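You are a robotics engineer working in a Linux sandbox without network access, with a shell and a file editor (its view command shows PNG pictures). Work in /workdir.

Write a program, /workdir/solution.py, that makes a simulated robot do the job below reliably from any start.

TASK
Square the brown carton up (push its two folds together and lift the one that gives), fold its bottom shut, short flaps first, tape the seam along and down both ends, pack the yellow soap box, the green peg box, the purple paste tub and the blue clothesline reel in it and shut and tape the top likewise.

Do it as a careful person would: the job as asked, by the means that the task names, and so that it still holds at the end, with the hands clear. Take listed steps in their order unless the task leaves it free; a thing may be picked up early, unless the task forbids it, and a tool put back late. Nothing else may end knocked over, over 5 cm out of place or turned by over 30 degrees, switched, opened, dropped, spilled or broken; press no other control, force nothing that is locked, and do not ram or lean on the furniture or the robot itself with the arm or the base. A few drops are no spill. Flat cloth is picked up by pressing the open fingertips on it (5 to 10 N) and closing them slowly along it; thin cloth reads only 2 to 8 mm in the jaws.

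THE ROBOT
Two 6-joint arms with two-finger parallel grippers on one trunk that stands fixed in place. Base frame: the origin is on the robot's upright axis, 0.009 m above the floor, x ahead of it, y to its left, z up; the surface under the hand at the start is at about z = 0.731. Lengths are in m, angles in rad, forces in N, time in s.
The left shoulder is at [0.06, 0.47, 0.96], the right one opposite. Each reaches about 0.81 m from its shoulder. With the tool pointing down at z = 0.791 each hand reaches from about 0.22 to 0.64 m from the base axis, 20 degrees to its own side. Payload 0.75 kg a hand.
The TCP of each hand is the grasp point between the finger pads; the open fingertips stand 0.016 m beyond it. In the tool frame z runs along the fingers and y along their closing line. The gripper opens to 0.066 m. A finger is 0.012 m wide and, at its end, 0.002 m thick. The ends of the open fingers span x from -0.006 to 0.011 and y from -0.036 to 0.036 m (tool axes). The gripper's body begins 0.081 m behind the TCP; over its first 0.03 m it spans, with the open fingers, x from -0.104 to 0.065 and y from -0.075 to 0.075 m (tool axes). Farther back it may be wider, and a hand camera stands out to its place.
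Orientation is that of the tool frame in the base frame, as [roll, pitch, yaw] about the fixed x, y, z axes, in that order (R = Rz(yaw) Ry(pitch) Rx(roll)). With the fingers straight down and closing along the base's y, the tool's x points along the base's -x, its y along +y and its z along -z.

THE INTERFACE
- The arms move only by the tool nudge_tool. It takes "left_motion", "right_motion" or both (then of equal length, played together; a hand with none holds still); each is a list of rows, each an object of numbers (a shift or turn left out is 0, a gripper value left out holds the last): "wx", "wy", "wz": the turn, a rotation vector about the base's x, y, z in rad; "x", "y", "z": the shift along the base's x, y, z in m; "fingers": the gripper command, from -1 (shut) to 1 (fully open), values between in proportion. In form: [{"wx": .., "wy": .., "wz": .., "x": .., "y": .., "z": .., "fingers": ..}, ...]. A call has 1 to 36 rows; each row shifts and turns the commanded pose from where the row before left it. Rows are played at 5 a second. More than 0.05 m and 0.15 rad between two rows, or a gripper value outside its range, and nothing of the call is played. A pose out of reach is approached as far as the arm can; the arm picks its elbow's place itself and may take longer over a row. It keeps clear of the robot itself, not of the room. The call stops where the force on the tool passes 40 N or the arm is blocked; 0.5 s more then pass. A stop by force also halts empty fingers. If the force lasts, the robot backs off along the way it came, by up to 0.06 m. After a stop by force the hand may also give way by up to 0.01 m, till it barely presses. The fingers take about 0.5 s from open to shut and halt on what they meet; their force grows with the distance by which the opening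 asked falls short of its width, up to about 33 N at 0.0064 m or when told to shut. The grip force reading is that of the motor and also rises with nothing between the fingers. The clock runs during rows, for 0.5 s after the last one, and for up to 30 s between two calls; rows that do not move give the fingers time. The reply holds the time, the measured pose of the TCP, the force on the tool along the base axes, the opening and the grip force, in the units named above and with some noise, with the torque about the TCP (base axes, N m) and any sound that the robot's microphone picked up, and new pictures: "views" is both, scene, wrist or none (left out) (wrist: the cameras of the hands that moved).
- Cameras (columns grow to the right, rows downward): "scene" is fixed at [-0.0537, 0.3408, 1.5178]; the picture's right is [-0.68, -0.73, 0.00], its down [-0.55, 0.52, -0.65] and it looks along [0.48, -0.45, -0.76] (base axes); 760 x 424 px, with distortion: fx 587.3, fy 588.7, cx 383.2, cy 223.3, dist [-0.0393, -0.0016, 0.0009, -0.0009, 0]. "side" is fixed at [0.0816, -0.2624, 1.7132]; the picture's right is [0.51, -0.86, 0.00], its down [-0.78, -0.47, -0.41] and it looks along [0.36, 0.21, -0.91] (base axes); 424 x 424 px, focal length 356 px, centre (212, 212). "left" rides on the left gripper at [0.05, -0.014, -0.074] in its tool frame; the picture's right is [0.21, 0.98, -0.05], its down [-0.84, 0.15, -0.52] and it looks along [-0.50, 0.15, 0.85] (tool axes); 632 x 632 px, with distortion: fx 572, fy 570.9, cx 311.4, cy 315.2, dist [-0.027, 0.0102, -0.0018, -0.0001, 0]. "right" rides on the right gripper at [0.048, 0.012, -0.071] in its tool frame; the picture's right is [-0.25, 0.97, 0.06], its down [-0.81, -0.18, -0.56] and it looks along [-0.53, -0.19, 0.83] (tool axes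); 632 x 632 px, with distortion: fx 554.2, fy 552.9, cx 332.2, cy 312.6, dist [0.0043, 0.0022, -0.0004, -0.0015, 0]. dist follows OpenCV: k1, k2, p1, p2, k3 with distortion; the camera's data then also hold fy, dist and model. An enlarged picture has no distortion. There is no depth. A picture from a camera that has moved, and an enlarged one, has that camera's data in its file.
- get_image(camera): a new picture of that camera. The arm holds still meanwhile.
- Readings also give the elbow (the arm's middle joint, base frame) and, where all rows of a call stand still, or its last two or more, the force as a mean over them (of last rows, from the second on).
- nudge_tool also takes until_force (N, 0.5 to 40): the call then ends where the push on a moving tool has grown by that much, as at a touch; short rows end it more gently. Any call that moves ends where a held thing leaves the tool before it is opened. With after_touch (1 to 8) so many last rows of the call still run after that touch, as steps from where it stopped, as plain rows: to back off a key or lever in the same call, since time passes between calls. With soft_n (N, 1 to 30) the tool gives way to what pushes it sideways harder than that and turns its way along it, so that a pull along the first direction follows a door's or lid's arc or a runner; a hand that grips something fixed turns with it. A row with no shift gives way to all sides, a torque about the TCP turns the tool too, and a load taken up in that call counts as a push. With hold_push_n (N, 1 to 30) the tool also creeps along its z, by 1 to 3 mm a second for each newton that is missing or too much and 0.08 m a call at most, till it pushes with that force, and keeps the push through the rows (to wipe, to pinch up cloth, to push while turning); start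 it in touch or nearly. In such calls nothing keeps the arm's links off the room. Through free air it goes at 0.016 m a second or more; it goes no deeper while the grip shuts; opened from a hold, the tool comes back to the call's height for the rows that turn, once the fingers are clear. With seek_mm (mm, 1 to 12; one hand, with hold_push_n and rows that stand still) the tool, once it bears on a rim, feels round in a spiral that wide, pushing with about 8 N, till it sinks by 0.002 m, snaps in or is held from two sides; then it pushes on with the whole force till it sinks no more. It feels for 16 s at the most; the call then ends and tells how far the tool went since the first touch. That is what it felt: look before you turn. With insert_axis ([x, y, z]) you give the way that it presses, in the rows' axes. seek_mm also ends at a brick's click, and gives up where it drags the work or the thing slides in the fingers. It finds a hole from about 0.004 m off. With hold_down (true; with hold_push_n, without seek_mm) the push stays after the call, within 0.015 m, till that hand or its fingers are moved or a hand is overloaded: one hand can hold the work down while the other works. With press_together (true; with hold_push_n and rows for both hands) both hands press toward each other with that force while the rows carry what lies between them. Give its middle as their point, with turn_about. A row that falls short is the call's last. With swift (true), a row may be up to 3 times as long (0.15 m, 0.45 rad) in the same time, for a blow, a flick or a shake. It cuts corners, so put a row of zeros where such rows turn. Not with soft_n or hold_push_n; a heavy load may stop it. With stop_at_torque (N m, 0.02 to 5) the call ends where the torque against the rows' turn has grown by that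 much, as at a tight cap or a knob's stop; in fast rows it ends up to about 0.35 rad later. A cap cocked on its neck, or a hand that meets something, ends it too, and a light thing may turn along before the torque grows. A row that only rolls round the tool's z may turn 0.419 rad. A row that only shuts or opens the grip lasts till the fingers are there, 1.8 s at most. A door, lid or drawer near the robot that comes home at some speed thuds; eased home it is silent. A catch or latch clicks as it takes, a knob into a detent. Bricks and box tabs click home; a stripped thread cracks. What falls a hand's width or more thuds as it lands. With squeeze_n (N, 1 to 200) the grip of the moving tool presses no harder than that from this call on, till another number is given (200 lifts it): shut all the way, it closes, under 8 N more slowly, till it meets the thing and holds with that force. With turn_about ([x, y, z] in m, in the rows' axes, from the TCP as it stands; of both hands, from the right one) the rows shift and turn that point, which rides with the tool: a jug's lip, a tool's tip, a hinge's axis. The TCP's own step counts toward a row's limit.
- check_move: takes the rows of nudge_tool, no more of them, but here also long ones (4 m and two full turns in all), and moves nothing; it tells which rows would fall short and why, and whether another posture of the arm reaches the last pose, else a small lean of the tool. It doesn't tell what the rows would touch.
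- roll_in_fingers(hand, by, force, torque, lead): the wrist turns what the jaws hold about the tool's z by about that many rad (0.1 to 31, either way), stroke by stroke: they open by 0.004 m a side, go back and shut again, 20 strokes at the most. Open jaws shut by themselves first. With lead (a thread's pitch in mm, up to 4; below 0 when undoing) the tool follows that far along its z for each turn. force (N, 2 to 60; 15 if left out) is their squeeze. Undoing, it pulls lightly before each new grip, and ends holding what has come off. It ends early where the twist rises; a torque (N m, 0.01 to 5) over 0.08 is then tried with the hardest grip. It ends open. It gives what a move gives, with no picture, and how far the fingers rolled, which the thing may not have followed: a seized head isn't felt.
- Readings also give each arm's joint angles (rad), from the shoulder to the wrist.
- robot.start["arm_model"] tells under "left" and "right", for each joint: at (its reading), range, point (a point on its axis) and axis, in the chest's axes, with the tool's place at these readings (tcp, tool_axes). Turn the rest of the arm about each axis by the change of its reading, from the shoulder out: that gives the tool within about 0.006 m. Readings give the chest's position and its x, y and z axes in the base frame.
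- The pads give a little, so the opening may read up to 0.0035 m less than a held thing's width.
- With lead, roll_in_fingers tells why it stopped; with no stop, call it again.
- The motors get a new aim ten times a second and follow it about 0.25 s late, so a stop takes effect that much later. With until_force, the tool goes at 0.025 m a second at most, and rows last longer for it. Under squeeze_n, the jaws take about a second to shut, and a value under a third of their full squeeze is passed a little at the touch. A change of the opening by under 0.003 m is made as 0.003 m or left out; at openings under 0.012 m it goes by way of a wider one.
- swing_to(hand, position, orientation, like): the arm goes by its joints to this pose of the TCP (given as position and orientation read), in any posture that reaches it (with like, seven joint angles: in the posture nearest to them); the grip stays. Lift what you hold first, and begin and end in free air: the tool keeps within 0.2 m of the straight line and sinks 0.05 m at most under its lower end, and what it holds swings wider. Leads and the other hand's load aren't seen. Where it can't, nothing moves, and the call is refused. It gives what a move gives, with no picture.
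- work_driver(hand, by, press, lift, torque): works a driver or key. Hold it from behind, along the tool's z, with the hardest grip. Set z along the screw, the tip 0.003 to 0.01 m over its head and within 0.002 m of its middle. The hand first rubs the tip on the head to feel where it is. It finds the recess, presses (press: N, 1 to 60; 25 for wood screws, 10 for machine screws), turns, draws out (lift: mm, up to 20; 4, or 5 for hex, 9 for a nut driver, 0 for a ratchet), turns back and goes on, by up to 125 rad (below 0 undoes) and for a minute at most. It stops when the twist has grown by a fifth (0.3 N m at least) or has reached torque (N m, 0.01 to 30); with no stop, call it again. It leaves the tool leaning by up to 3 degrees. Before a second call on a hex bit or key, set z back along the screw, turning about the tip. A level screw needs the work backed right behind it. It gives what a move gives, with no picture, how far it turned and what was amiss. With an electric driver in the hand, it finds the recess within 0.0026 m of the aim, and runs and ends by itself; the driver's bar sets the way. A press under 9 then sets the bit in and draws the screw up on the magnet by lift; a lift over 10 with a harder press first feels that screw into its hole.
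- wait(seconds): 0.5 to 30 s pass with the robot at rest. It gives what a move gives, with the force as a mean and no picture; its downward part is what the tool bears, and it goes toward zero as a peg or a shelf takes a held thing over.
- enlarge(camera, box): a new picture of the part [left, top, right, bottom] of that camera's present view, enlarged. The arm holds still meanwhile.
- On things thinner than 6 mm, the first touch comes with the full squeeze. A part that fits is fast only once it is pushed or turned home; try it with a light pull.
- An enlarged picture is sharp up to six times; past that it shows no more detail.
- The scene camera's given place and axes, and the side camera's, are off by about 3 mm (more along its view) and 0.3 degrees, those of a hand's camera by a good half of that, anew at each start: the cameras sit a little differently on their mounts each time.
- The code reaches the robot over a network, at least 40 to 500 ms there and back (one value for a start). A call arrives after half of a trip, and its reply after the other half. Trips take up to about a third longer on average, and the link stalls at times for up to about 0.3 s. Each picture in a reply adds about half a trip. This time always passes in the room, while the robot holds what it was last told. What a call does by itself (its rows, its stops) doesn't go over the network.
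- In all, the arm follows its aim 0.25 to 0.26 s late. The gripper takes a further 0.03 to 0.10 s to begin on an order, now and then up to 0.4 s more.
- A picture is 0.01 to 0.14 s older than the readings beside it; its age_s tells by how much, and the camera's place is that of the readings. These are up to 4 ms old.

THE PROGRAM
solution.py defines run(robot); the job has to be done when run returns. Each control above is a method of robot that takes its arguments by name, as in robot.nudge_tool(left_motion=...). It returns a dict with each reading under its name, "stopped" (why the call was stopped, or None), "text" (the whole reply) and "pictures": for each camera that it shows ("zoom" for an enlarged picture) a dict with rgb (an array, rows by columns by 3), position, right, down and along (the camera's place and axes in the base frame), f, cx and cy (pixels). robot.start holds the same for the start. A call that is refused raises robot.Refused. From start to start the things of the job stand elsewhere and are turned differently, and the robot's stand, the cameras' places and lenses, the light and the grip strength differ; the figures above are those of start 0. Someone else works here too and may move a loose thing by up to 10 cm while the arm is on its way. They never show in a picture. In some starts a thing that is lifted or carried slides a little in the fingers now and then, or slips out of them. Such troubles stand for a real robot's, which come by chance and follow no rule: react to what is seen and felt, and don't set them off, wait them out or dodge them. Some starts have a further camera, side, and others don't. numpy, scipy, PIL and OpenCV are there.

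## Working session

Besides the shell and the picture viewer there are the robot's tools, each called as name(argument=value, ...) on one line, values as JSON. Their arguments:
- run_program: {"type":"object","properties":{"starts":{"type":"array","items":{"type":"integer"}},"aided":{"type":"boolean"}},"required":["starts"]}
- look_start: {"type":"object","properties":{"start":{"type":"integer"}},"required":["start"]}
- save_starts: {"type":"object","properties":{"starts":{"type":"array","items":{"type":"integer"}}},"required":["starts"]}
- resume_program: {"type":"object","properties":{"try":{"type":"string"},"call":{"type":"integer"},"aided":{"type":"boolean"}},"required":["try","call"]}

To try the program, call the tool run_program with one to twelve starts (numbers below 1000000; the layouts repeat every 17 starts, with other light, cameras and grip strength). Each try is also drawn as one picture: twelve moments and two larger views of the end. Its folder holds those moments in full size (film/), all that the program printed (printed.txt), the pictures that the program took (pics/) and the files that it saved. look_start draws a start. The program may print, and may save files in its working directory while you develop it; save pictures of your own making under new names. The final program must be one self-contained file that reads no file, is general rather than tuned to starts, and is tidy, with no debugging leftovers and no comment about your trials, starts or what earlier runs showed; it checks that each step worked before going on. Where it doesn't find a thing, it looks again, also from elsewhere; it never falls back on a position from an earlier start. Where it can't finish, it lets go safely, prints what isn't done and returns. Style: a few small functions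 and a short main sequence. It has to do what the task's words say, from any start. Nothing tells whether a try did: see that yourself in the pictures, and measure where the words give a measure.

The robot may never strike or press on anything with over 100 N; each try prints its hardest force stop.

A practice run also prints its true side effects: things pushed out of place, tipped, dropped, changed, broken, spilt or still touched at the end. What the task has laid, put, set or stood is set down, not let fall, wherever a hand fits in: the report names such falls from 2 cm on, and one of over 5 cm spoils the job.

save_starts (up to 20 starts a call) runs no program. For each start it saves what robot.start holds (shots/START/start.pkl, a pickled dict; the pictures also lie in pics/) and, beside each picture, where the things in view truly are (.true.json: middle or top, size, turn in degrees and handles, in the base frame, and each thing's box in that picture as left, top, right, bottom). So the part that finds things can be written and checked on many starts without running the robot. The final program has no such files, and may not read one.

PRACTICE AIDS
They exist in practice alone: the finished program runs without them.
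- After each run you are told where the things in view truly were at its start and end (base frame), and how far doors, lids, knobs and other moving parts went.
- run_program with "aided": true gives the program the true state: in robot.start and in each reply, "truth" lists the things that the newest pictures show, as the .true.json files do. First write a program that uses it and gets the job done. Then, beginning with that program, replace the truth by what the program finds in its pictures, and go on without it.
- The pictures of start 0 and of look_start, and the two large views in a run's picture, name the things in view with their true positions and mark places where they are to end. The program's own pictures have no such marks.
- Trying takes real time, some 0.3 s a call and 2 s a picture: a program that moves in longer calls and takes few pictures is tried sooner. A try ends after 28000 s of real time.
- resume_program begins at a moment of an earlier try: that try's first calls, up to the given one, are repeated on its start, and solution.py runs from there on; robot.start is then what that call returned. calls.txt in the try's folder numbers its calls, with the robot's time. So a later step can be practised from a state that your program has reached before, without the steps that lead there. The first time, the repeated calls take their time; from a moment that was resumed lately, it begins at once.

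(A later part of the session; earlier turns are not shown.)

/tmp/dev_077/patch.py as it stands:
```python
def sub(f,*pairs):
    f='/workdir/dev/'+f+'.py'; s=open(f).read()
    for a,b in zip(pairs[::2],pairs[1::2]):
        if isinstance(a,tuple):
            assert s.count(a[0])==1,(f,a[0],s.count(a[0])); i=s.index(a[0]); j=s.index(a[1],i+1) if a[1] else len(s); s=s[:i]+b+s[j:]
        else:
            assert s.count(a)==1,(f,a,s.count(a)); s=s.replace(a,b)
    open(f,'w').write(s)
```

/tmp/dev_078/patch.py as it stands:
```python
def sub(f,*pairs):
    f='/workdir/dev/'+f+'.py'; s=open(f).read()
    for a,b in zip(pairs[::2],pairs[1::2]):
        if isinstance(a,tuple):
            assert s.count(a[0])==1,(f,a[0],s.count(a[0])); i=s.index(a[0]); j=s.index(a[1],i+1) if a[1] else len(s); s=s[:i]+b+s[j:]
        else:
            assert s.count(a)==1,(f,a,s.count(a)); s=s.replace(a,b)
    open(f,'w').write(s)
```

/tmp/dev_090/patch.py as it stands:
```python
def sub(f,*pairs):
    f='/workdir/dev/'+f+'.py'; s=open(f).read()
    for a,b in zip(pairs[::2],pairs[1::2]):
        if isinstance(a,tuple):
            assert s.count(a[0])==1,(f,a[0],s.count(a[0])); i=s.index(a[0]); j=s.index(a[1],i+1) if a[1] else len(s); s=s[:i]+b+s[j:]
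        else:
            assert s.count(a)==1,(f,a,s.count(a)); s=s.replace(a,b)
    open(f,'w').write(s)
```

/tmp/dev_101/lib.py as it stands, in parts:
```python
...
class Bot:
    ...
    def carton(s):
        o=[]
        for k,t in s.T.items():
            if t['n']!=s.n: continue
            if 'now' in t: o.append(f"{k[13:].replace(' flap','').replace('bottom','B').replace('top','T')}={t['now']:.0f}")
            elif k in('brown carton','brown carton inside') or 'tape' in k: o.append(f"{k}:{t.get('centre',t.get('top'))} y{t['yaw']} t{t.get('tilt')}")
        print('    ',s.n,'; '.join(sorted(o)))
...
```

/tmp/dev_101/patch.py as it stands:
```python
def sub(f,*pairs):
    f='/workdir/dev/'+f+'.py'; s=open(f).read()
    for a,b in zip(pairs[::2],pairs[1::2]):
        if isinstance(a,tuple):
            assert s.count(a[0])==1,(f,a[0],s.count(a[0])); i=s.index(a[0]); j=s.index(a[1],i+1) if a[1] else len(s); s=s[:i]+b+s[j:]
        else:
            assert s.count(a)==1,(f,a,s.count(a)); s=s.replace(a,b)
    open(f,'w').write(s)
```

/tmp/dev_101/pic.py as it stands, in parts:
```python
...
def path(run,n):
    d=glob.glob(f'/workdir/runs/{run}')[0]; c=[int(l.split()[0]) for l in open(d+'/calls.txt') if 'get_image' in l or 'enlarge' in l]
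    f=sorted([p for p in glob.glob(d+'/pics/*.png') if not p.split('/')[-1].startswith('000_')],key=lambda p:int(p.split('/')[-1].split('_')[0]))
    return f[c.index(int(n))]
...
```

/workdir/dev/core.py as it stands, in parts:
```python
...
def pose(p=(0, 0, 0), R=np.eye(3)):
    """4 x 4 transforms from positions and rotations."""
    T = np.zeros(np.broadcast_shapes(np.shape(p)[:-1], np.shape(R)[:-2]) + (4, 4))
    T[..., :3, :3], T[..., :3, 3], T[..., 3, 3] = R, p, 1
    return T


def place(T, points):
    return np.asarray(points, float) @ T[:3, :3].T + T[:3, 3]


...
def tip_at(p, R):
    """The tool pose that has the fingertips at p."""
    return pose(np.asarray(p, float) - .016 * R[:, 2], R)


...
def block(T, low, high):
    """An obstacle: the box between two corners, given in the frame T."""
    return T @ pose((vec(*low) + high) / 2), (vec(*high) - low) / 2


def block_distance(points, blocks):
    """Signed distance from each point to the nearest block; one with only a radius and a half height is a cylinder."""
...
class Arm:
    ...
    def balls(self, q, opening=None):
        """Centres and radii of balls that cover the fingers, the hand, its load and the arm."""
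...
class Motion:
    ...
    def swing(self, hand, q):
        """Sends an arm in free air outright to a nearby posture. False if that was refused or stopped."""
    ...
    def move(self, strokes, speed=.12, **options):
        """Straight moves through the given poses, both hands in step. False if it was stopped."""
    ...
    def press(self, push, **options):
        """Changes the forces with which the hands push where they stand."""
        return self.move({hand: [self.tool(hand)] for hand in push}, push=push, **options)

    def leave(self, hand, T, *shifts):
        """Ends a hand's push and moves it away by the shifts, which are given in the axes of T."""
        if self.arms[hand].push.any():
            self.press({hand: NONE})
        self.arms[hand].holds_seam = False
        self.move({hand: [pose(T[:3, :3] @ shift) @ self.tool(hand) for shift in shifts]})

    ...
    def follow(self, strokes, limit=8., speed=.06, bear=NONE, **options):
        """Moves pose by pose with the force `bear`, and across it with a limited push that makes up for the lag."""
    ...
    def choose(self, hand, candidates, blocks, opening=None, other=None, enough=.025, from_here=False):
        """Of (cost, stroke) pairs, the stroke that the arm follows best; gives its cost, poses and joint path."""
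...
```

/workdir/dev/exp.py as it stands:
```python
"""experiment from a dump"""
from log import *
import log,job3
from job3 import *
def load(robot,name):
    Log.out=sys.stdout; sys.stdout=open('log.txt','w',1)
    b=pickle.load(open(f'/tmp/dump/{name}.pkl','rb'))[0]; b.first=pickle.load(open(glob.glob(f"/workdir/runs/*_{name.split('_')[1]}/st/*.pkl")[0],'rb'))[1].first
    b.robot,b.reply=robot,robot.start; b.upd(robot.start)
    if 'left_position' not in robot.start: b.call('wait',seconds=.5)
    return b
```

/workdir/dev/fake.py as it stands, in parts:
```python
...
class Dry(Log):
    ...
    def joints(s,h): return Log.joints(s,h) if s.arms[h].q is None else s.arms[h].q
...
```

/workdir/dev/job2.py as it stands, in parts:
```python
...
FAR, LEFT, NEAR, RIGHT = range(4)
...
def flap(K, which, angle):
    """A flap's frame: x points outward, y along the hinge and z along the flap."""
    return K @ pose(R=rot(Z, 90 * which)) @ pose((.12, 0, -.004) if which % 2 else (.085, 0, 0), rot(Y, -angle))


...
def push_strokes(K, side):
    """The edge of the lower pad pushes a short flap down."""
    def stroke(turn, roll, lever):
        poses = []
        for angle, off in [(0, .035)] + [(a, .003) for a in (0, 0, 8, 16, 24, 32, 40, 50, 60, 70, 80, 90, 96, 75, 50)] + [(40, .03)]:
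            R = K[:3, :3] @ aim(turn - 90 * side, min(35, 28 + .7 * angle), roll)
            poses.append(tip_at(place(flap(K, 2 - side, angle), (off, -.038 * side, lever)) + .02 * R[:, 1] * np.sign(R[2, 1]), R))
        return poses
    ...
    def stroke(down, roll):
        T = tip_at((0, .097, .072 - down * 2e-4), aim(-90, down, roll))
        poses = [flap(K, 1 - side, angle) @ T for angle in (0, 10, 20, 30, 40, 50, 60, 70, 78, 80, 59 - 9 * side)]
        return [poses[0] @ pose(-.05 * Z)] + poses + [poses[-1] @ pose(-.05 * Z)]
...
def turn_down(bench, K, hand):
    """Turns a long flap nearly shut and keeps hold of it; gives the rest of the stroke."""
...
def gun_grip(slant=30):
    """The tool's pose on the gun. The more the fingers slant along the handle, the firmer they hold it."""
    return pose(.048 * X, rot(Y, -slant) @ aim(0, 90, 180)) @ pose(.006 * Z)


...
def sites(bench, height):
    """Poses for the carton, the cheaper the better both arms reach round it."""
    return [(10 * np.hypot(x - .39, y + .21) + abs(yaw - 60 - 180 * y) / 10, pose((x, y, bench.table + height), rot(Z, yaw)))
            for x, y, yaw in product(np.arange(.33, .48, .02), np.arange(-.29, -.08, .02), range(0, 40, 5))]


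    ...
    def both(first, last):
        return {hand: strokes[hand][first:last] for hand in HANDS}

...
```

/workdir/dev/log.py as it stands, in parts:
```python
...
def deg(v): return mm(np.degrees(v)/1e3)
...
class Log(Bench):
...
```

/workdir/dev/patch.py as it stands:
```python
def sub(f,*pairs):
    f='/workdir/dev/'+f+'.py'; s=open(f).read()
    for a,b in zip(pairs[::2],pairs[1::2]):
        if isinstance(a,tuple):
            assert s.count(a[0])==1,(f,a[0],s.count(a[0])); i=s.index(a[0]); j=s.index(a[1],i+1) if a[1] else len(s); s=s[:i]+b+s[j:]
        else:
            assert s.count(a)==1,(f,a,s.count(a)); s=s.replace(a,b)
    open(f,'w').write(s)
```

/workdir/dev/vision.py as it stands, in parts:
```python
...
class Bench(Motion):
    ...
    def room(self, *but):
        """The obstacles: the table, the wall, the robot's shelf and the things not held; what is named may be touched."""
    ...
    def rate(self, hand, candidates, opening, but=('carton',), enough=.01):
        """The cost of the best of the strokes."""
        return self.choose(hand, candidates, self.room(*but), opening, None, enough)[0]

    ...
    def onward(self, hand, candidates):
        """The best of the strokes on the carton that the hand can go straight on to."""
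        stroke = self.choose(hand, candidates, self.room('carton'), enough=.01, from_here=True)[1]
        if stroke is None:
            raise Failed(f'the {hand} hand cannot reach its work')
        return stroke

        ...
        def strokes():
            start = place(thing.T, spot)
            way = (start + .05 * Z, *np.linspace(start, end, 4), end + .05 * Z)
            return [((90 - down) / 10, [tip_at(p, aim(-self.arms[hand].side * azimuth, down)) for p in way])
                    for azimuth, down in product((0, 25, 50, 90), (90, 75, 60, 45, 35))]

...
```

View /tmp/m.png

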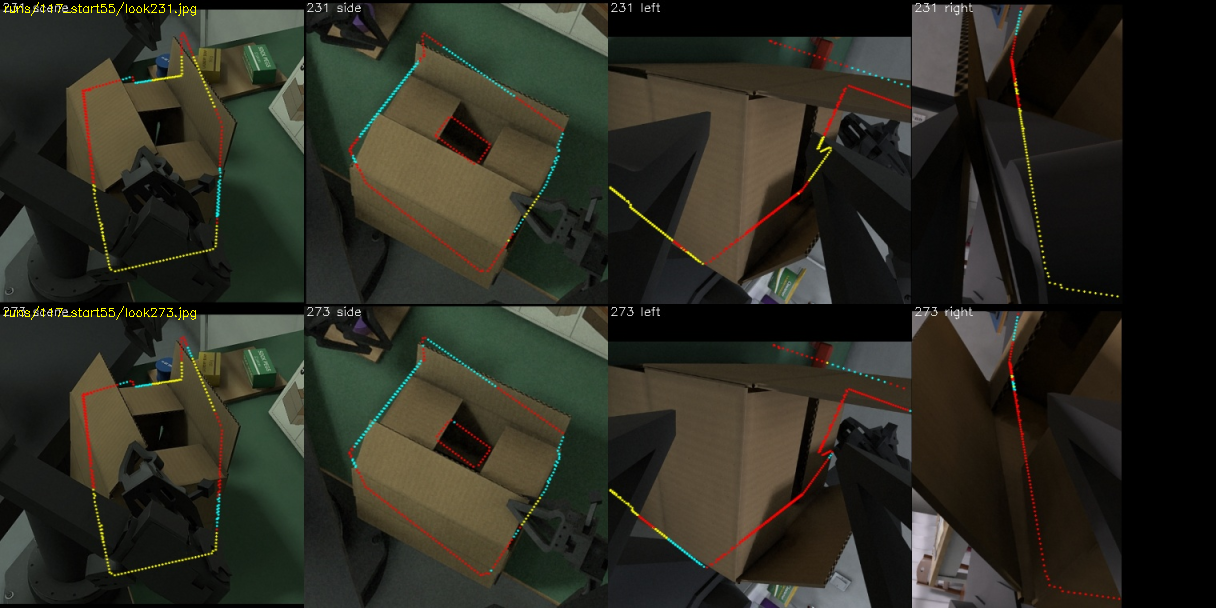

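```bash
cd /workdir && cat > solution.py <<'E'
import sys; sys.path.insert(0,'/workdir/dev')
from exp import *
def run(robot):
    b=load(robot,'117_start55_201'); log.VERB=2
    n=Log.note
    def note(s,t=''): n(s,t); print('      q',deg(s.joints('right')),deg(s.arms['right'].q),s.reply['right_torque'])
    Log.note=note
    turn_down(b,b.things['carton'].T,'right')
E
python3 -c "
import pickle;s=pickle.load(open('shots/4/start.pkl','rb'));print([j['range'] for j in (s['arm_model']['right']['joints'] if 'joints' in s['arm_model']['right'] else [])])"
```

```text
[]
```

resume_program(try="117_start55", call=201, aided=true)

```text
start 55: the program ran to its end; ended at 482 s after 27 calls; force stops 1, the hardest at 40 N; side effects: parcel left bottom is still touched; parcel front bottom is still touched; parcel back bottom is still touched; picture: runs/120_start55/film.png
truly, at the start (base frame, m): brown carton middle [0.425, -0.099, 0.738], turned -49.0 degrees; yellow soap box middle [0.351, 0.234, 0.766], turned 105.0 degrees; brown carton inside top [0.391, -0.128, 0.825], turned -49.0 degrees; green peg box middle [0.462, 0.274, 0.768], turned -63.0 degrees; purple paste tub middle [0.319, 0.146, 0.768], turned 121.0 degrees; blue clothesline reel middle [0.262, 0.195, 0.767], turned 159.0 degrees; goods board middle [0.37, 0.233, 0.742], turned 131.0 degrees; brown carton left bottom flap middle [0.334, -0.131, 0.745], turned to 0.0 degrees (shut 90.0, open 0.0); brown carton front bottom flap middle [0.354, -0.16, 0.738], turned to 0.0 degrees (shut 90.0, open 0.0); brown carton left wall middle [0.402, -0.072, 0.745], turned to 2.0 degrees (shut 90.0, open 0.0); brown carton left top flap middle [0.47, -0.014, 0.745], turned to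 0.0 degrees (shut 90.0, open 0.0); brown carton back bottom flap middle [0.464, -0.289, 0.748], turned to 0.0 degrees (shut 90.0, open 0.0); brown carton front top flap middle [0.496, -0.038, 0.738], turned to 0.0 degrees (shut 90.0, open 0.0); brown carton back wall middle [0.536, -0.228, 0.748], turned to 178.0 degrees (shut 90.0, open 0.0); brown carton right bottom flap middle [0.49, -0.313, 0.741], turned to -0.0 degrees (shut 90.0, open 0.0); brown carton right wall middle [0.559, -0.254, 0.741], turned to 2.0 degrees (shut 90.0, open 0.0)
truly, at the end (base frame, m): brown carton middle [0.323, -0.235, 0.873], turned -45.0 degrees; yellow soap box middle [0.351, 0.234, 0.766], turned 105.0 degrees; brown carton inside top [0.385, -0.174, 0.917], turned -45.0 degrees; green peg box middle [0.462, 0.274, 0.768], turned -63.0 degrees; purple paste tub middle [0.319, 0.146, 0.768], turned 121.0 degrees; blue clothesline reel middle [0.262, 0.195, 0.767], turned 159.0 degrees; brown carton back bottom flap middle [0.456, -0.113, 0.965], turned to -7.4 degrees (shut 90.0, open 0.0); brown carton left bottom flap middle [0.33, -0.121, 0.911], turned to 101.0 degrees (shut 90.0, open 0.0); brown carton back wall middle [0.451, -0.118, 0.871], turned to 92.3 degrees (shut 90.0, open 0.0); brown carton right bottom flap middle [0.444, -0.231, 0.914], turned to 96.0 degrees (shut 90.0, open 0.0); brown carton front bottom flap middle [0.338, -0.22, 0.961], turned to 28.0 degrees (shut 90.0, open 0.0); brown carton left wall middle [0.302, -0.089, 0.872], turned to 87.7 degrees (shut 90.0, open 0.0); brown carton right wall middle [0.473, -0.263, 0.872], turned to 87.7 degrees (shut 90.0, open 0.0); brown carton back top flap middle [0.444, -0.125, 0.778], turned to 12.4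 degrees (shut 90.0, open 0.0); brown carton left top flap middle [0.301, -0.09, 0.782], turned to -0.0 degrees (shut 90.0, open 0.0); brown carton right top flap middle [0.471, -0.263, 0.782], turned to 1.5 degrees (shut 90.0, open 0.0)
truly, parts that move: brown carton left bottom flap turns from 90 (shut) to 0 (open) degrees: 0 at the start, 0 to 101.8 on the way, 101 at the end; brown carton front bottom flap turns from 90 (shut) to 0 (open) degrees: 0 at the start, -3.3 to 28 on the way, 28 at the end; brown carton left wall turns from 90 (shut) to 0 (open) degrees: 2 at the start, 2 to 134.6 on the way, 87.7 at the end; brown carton left top flap turns from 90 (shut) to 0 (open) degrees: 0 at the start, 0 to 0 on the way, -0 at the end; brown carton back bottom flap turns from 90 (shut) to 0 (open) degrees: 0 at the start, -8.9 to 1.9 on the way, -7.4 at the end; brown carton front top flap turns from 90 (shut) to 0 (open) degrees: 0 at the start, 0 to 1.3 on the way, 0.7 at the end; brown carton back wall turns from 90 (shut) to 0 (open) degrees: 178 at the start, 45.4 to 178 on the way, 92.3 at the end; brown carton right bottom flap turns from 90 (shut) to 0 (open) degrees: -0 at the start, -0 to 157.2 on the way, 96 at the end
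```

```bash
cd /workdir && dev/l 120 | cut -c1-150
```

```text
204 go right 5 of 8 0.0 (-7 25 98 57 115 45)
206 r(6 -2 -2) (372 -177 873) y32 t(0 0) 1 1 101 -1 96 lag (-1 -1 5) (0 -1 1)
q (-2 22 107 60 109 44) (-2 22 106 60 109 44) [0.06, 0.1, 0.1]
208 r(4 0 -2) (372 -177 873) y32 t(0 0) 1 1 101 -1 96 lag (-1 -1 5) (0 -1 0)
q (-2 21 107 60 109 44) (-2 22 106 60 109 44) [0.08, 0.0, 0.0]
211 r(5 -1 0) (373 -176 873) y34 t(0 0) 0 1 101 -1 96 lag (-1 -1 5) (0 -1 0)
q (-2 21 107 60 109 43) (-2 22 106 60 109 44) [0.11, 0.09, 0.14]
213 r(-7 -2 1) (373 -177 873) y35 t(0 0) 0 1 101 7 96 lag (-9 0 5) (1 1 0)
q (0 24 103 60 110 54) (0 24 102 60 110 55) [0.08, 0.52, 0.28]
215 r(-7 -5 3) (371 -178 873) y38 t(0 0) -2 1 101 14 96 lag (-11 0 6) (2 2 -2)
q (1 27 99 60 112 65) (1 27 99 60 111 66) [0.1, 0.61, 0.56]
217 r(-8 -7 6) (373 -179 872) y40 t(1 0) -2 -3 102 21 96 lag (-15 0 7) (3 2 -3)
q (2 30 95 61 113 75) (2 30 95 61 112 77) [0.16, 0.66, 0.78]
219 r(-9 -9 10) (377 -177 871) y41 t(1 0) -2 -4 102 24 96 lag (-20 1 8) (4 4 -7)
q (3 32 91 61 115 85) (3 33 91 61 114 87) [0.35, 0.78, 0.97]
221 r(-11 -13 17) (381 -175 870) y42 t(1 0) -2 -6 102 25 96 lag (-23 2 8) (5 4 -13)
q (3 35 88 62 116 95) (4 36 88 62 115 97) [0.49, 0.83, 1.02]
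223 r(-14 -13 24) (385 -174 870) y43 t(1 0) -2 -8 102 27 96 lag (-26 3 9) (5 6 -22)
q (4 38 85 64 118 105) (5 40 86 63 116 107) [0.55, -1.03, 0.95]
225 r(-17 -13 31) (387 -174 870) y44 t(0 0) -2 -9 102 28 96 lag (-28 3 9) (5 7 -31)
q (4 40 83 65 120 114) (5 43 84 63 117 116) [0.67, -1.33, 0.98]
[226] stopped in row 2 (right hand): the force on the tool passed its limit at 40 N (the readings are from after the stop)
228 r(1 -3 2) (387 -176 872) y45 t(0 0) -2 -7 101 28 96 lag (-25 4 7) (0 0 0)
q (4 41 82 66 121 116) (4 41 82 66 121 116) [0.82, 0.44, 0.46]
```

```bash
cd /workdir/dev; cat > t48.py <<'E'
from log import *
import job3,re; from job3 import *
K=pose()
for side in (1,-1):
  fl=[block(flap(K,FAR,0),(0,-.117,0),(.004,.117,.086))]; nr=[block(flap(K,NEAR,a),(0,-.117,0),(.004,.117,.086)) for a in (range(0,81,5) if side>0 else [0])]
  B=np.vstack([PALM,[[.052,-.013*side,-.078,.016]]])
  for (t,r,l),(c,s) in zip(product((0,-15,15),(90,-90),(.064,.056)),push_strokes(K,side)):
    if l==.064: print(side,t,r,[round((block_distance(place(s[-4],B[:,:3]),bl)-B[:,3]).min()*1e3) for bl in (nr,fl)],end='; ')
  print()
for d in sorted(glob.glob('../runs/117_start*')):
    out=[]
    for n in re.findall(r'(\d+) look carton.*\n +reach.*\n.* short',open(d+'/log.txt').read()):
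        b=pickle.load(open(f'/tmp/dump/{os.path.basename(d)}_{n}.pkl','rb'))[0]; K=b.things['carton'].T
        for h,a in b.arms.items():
            S=push_strokes(K,a.side); s=b.choose(h,S,b.room('carton'),.04,None,.01)[1]; out.append([k for k,x in enumerate(S) if x[1] is s][0])
    print(d[-4:],out,end=' ')
E
python3 t48.py
```

```text
1 0 90 [-1, -4]; 1 0 -90 [0, 16]; 1 -15 90 [22, -3]; 1 -15 -90 [14, -3]; 1 15 90 [-28, 12]; 1 15 -90 [-9, 22]; 
-1 0 90 [55, 16]; -1 0 -90 [12, -4]; -1 -15 90 [42, 22]; -1 -15 -90 [-22, 12]; -1 15 90 [72, -3]; -1 15 -90 [46, -3]; 
1004 [2, 0, 0, 0] 1005 [2, 0, 2, 0] 1006 [2, 0, 2, 0] 1011 [2, 0, 0, 0] rt45 [3, 0] rt46 [6, 0] rt47 [6, 0, 2, 0] rt48 [2, 0, 0, 0] rt49 [2, 0] rt50 [] rt51 [2, 0] rt55 [8, 2] 
```

```bash
cd /workdir/dev && cat > p.py <<'E'
from patch import sub
sub('job2', '''the gun's elevation, swing and lean."""
    def tool(y, z, elevation, swing=0, lean=0):
        R = rot(Z, swing) @ rot(Y, lean) @ rot(X, elevation)''', '''the gun's elevation and swing."""
    def tool(y, z, elevation, swing=0):
        R = rot(Z, swing) @ rot(X, elevation)''',
'''stroke(turn, roll, lever))
            for turn, roll, lever in product((0, -15, 15), (90, -90), (.064, .056))]''',
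'''stroke(side * turn, side * roll, lever))
            for (turn, roll), lever in product(((0, -90), (0, 90), (-15, -90), (-15, 90), (10, -90)), (.064, .056))]''',
"(-120, -105, -135))]", "(-120, -105))]",
"bench.arms['left'].push - 18 * Z))\n", "bench.arms['left'].push - 20 * Z))\n    roll(bench, -K[:3, 1], 2.5, end[3:4])\n",
'''On a wall the gun may twist down in the jaws, which prises them open;
    the wrist makes up for that.''', '''On a wall the gun may twist down in the jaws, which prises them open
    and lets it swivel; the wrist makes up for both.''',
'''            bench.follow(dict(right=[pose(sunk * normal) @ T @ pose(R=rot(Z, np.copysign(turn, sway[2])))]), 3, .04, force * normal)''',
'''            righting = pose(R=rot(Z, np.copysign(turn, sway[2])) @ rot(np.cross(arm.push_at, Z), .25 * turn))
            bench.follow(dict(right=[pose(sunk * normal) @ T @ righting]), 3, .04, force * normal)''',
'''    for strokes in (left_end_strokes, right_end_strokes, top_strokes):
        yield bench.rate('right', strokes(K, gun_grip(33)), .026, ('carton', 'gun'))''',
'''    for strokes in (left_end_strokes, right_end_strokes, top_strokes):
        yield bench.rate('right', strokes(K, gun_grip(39)), .026, ('carton', 'gun'))''',
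("    def grip(out, tilt, roll):", "def sites("),
'''    def stroke(roll, turn):
        def grip(out, tilt, share):
            return tip_at((0, side * (.122 + out), 0), aim(turn * share - 90 * side, tilt, roll * share))

        return ([pose(.08 * Z) @ start @ grip(.03, 14, 1), start @ grip(.03, 14, 1), start @ grip(0, 14, 1)]
                + [T @ grip(0, 0 if roll else 7, 1 - i / 6) for i, T in enumerate(way)]
                + [pose(up * Z) @ end @ grip(out, 14, 0) for up, out in ((.02, 0), (0, 0), (0, .025), (.1, .03))])
    return [(abs(turn) / 5, stroke(roll, turn))
            for roll, turn in product((180, -180) if over and side < 0 else (0,), (0,) if over else (0, -15, 15, -30))]


''',
)
sub('job3', '''            if gap(arm.balls(arm.q), bench.room()) < .02:
                bench.leave(arm.name, pose(), .02 * Z - .06 * arm.tool()[:3, 2])''',
'''            if gap(arm.balls(arm.q), bench.room()) < .02:
                ways = [(100 * up, [pose(up * Z) @ arm.tool() @ pose(-back * Z)]) for up, back in ((.02, .06), (.06, .03), (.1, 0))]
                bench.press({arm.name: NONE})
                bench.move({arm.name: bench.onward(arm.name, ways)})''')
E
python3 p.py; cd ..; dev/l 117_start45 415 560 | cut -c1-150; dev/l 117_start47 50 400 | grep -E "felt|16N| 40 |square|place" | cut -c1-130
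```

```text
416 held(4 -1 32)a-47 w51 soap b q0.58 (555 -11)113 err (-1 -5 0) -1 (-2 -2 -2)
421 held(6 0 30)a-45 w51 soap b q0.80 (361 -6)61 err (-1 -3 3) 1 (-2 -2 -2)
445 soap b q0.22 (360 1)60 err (-1 2 -28) 2 (-2 -2 -2)
!! 460 the soap box is not to be seen ['pack:165', 'put_in:148', 'pick:69', 'approach:448', 'find:510']
467 found 0.63 soap b q0.60 (370 -9)-136 err (9 -8 -15) -14 (-2 -2 -2)
hard soap 3.4
hard soap 3.4
place soap b [360.   0.] -120 12.0 [4.4 2.5 5.1]
480 soap b q0.56 (363 -8)-132 err (2 -7 -16) -10 (-2 -2 -2)
!! 483 the fingers do not get round the soap box ['pack:165', 'put_in:147', 'hand_over:122', 'pick:73']
492 found 0.93 soap b q0.62 (379 0)-135 err (2 -1 3) -1 (0 -2 -1)
hard soap 2.0
hard soap 2.0
place soap b [360.   0.] -120 9.6 [4.5 2.5 2.6]
497 soap b q0.95 (377 -1)-135 err (0 -2 2) -1 (-1 -1 -1)
!! 500 the fingers do not get round the soap box ['pack:165', 'put_in:147', 'hand_over:122', 'pick:73']
509 found 0.94 soap b q0.60 (378 0)-135 err (1 0 2) -1 (1 -1 -1)
hard soap 2.2
hard soap 2.2
place soap b [360.   0.] -120 9.8 [4.7 2.4 2.7]
514 soap b q0.94 (378 -1)-135 err (1 -1 1) -1 (0 -1 -1)
523 held(-8 -1 26)a28 w51 soap b q0.75 (373 -3)-136 err (0 -3 0) -1 (0 -1 -1)
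528 held(-8 1 27)a28 w51 soap b q0.81 (359 1)-120 err (0 -4 2) -2 (0 -1 -1)
550 soap b q0.63 (366 0)-119 err (3 0 -8) 0 (3 2 0)
559 held(-14 -2 29)a-2 w51 soap b q0.76 (364 -2)-120 err (2 -1 5) -1 (3 2 0)
park right -18 square_up open_walls
felt [5.519] [5.639] 6.3 0.2    111 pushed (360 -178 750) y10 t(90 0) -88 0 0 0 nan lag (-3 1 0) (6 0 3)
115 16N (359 -172 768) y11 t(84 -6) -88 0 0 0 nan lag (-1 3 2) (3 -5 0)
117 40 (360 -163 800) y11 t(75 -15) -88 0 0 0 nan lag (0 1 3) (0 18 6)
134 square carton q0.97 (320 -180)13 err (1 -5 0) r(0 0 0) -88/-88 0/1 0/0 0/0 0/nan
place carton [ 320. -180.] 13 8.4 [5.1 2.7 0.5]
felt [6.552] [6.596] 5.5 2.2 -1.3 -1.3 -1.2 -1.1 -1.0 0.9 0.8 0.8 0.7 0.7 0.6 0.5    159 pushed (370 -181 750) y12 t(90 0) -88 0 0
163 16N (366 -173 771) y12 t(84 -6) -88 0 0 0 nan lag (-2 1 4) (3 -4 1)
165 40 (364 -167 802) y12 t(75 -15) -88 0 0 0 nan lag (-2 0 4) (3 19 6)
182 square carton q0.98 (320 -182)14 err (0 -5 3) r(0 0 0) -88/-88 0/0 0/0 0/0 0/nan
place carton [ 332. -222.] 14 8.0 [4.6 0.9 0.5]
felt [5.017] [6.317] 5.4 0.7 0.4    267 pushed (381 -217 750) y13 t(90 0) -88 0 0 0 nan lag (0 0 0) (0 4 2)
271 16N (380 -223 750) y18 t(90 0) -88 0 0 0 nan lag (19 13 -4) (1 -29 -1)
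273 40 (381 -224 750) y18 t(90 0) -88 0 0 0 nan lag (18 16 -10) (11 -26 10)
291 square carton q0.95 (333 -246)18 err (0 -7 5) r(0 0 1) -88/-88 0/0 0/0 0/0 0/nan
!! 291 the carton does not stay square ['square_up:164']
place carton [ 306. -181.] 9 7.9 [2.5 2.3 0.5]
felt [6.691] [6.709] 6.9 1.1 0.6 0.6 0.5    357 pushed (366 -179 750) y11 t(90 0) -88 0 0 0 nan lag (-2 4 -1) (6 1 3)
361 16N (362 -170 769) y12 t(84 -6) -88 0 0 0 nan lag (1 3 3) (4 -6 0)
363 40 (363 -162 800) y13 t(76 -14) -88 0 0 0 nan lag (1 2 3) (1 17 5)
379 square carton q0.93 (304 -123)11 err (2 -5 4) r(0 0 0) 5/4 0/0 0/nan 0/1 0/0
place carton [ 330. -230.] 20 3.5 [0.  0.6 0.1 0.  0.  0.8 0.1 0.  0.2 0.1 0.6 0.1 0. ]
```

```bash
cd /workdir && ls && ls dev && wc -l dev/core.py dev/vision.py dev/job1.py dev/job2.py dev/job3.py && df -h /tmp | tail -1 && cat dev/d && cat dev/stub
```

```text
dev
pics
runs
shots
sol_101.py
solution.py
start0
__pycache__
build.py
calan.py
calfit.py
col.py
core.py
d
dbg.py
dq.py
dry.py
e1.py
e2.py
exp.py
fake.py
grid.py
idx.py
job1.py
job2.py
job2_115.py
job3.py
l
lay.py
layouts.pkl
lib.py
log.py
m
mont.py
p.py
patch.py
pic.py
sagfit.py
seg.py
sq
steps.py
steps_old.py
stub
t.py
t1.py
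t10.py
t11.py
t2.py
t20.py
t21.py
t22.py
t23.py
t24.py
t3.py
t30.py
t31.py
t32.py
t33.py
t34.py
t35.py
t36.py
t37.py
t38.py
t39.py
t4.py
t40.py
t41.py
t42.py
t43.py
t44.py
t45.py
t46.py
t47.py
t48.py
t5.py
t6.py
t7.py
t8.py
t9.py
vis.py
vision.py
vision_115.py
w
x1.py
   472 dev/core.py
   564 dev/vision.py
   164 dev/job1.py
   615 dev/job2.py
   223 dev/job3.py
  2038 total
/dev/vda        252G   38G   44G  47% /
#!/bin/bash
# d N.. : dry runs in two processes, compact
cd /workdir/dev; a=(); b=(); i=0; for n in "$@"; do if ((i++%2)); then b+=($n); else a+=($n); fi; done
python3 t6.py ${a[@]} > /tmp/a.txt 2>&1 & python3 t6.py ${b[@]} > /tmp/b.txt 2>&1; wait
cat /tmp/a.txt /tmp/b.txt | grep -v -E "~~|\^\^|^  File|^    [a-z_].*[(=]" | sed -E 's/[0-9]+N-?[0-9]+t[0-9]+ //g; s/felt[^a-zA-Z]*//; s/([0-9])\.([] ])/\1\2/g; s/ 0\./ ./g; s/  +/ /g; s/place //; s/\[ /[/g; s/ \]/]/g' | cut -c1-150
#!/bin/bash
# stub LAST TRIES : dev solution.py
cat > /workdir/solution.py <<F
import sys; sys.path.insert(0,'/workdir/dev')
from log import main
import job3
def run(robot): main(robot,job3.STEPS,${1:-None},${2:-3},${3:-0},${4:-None})
F
```

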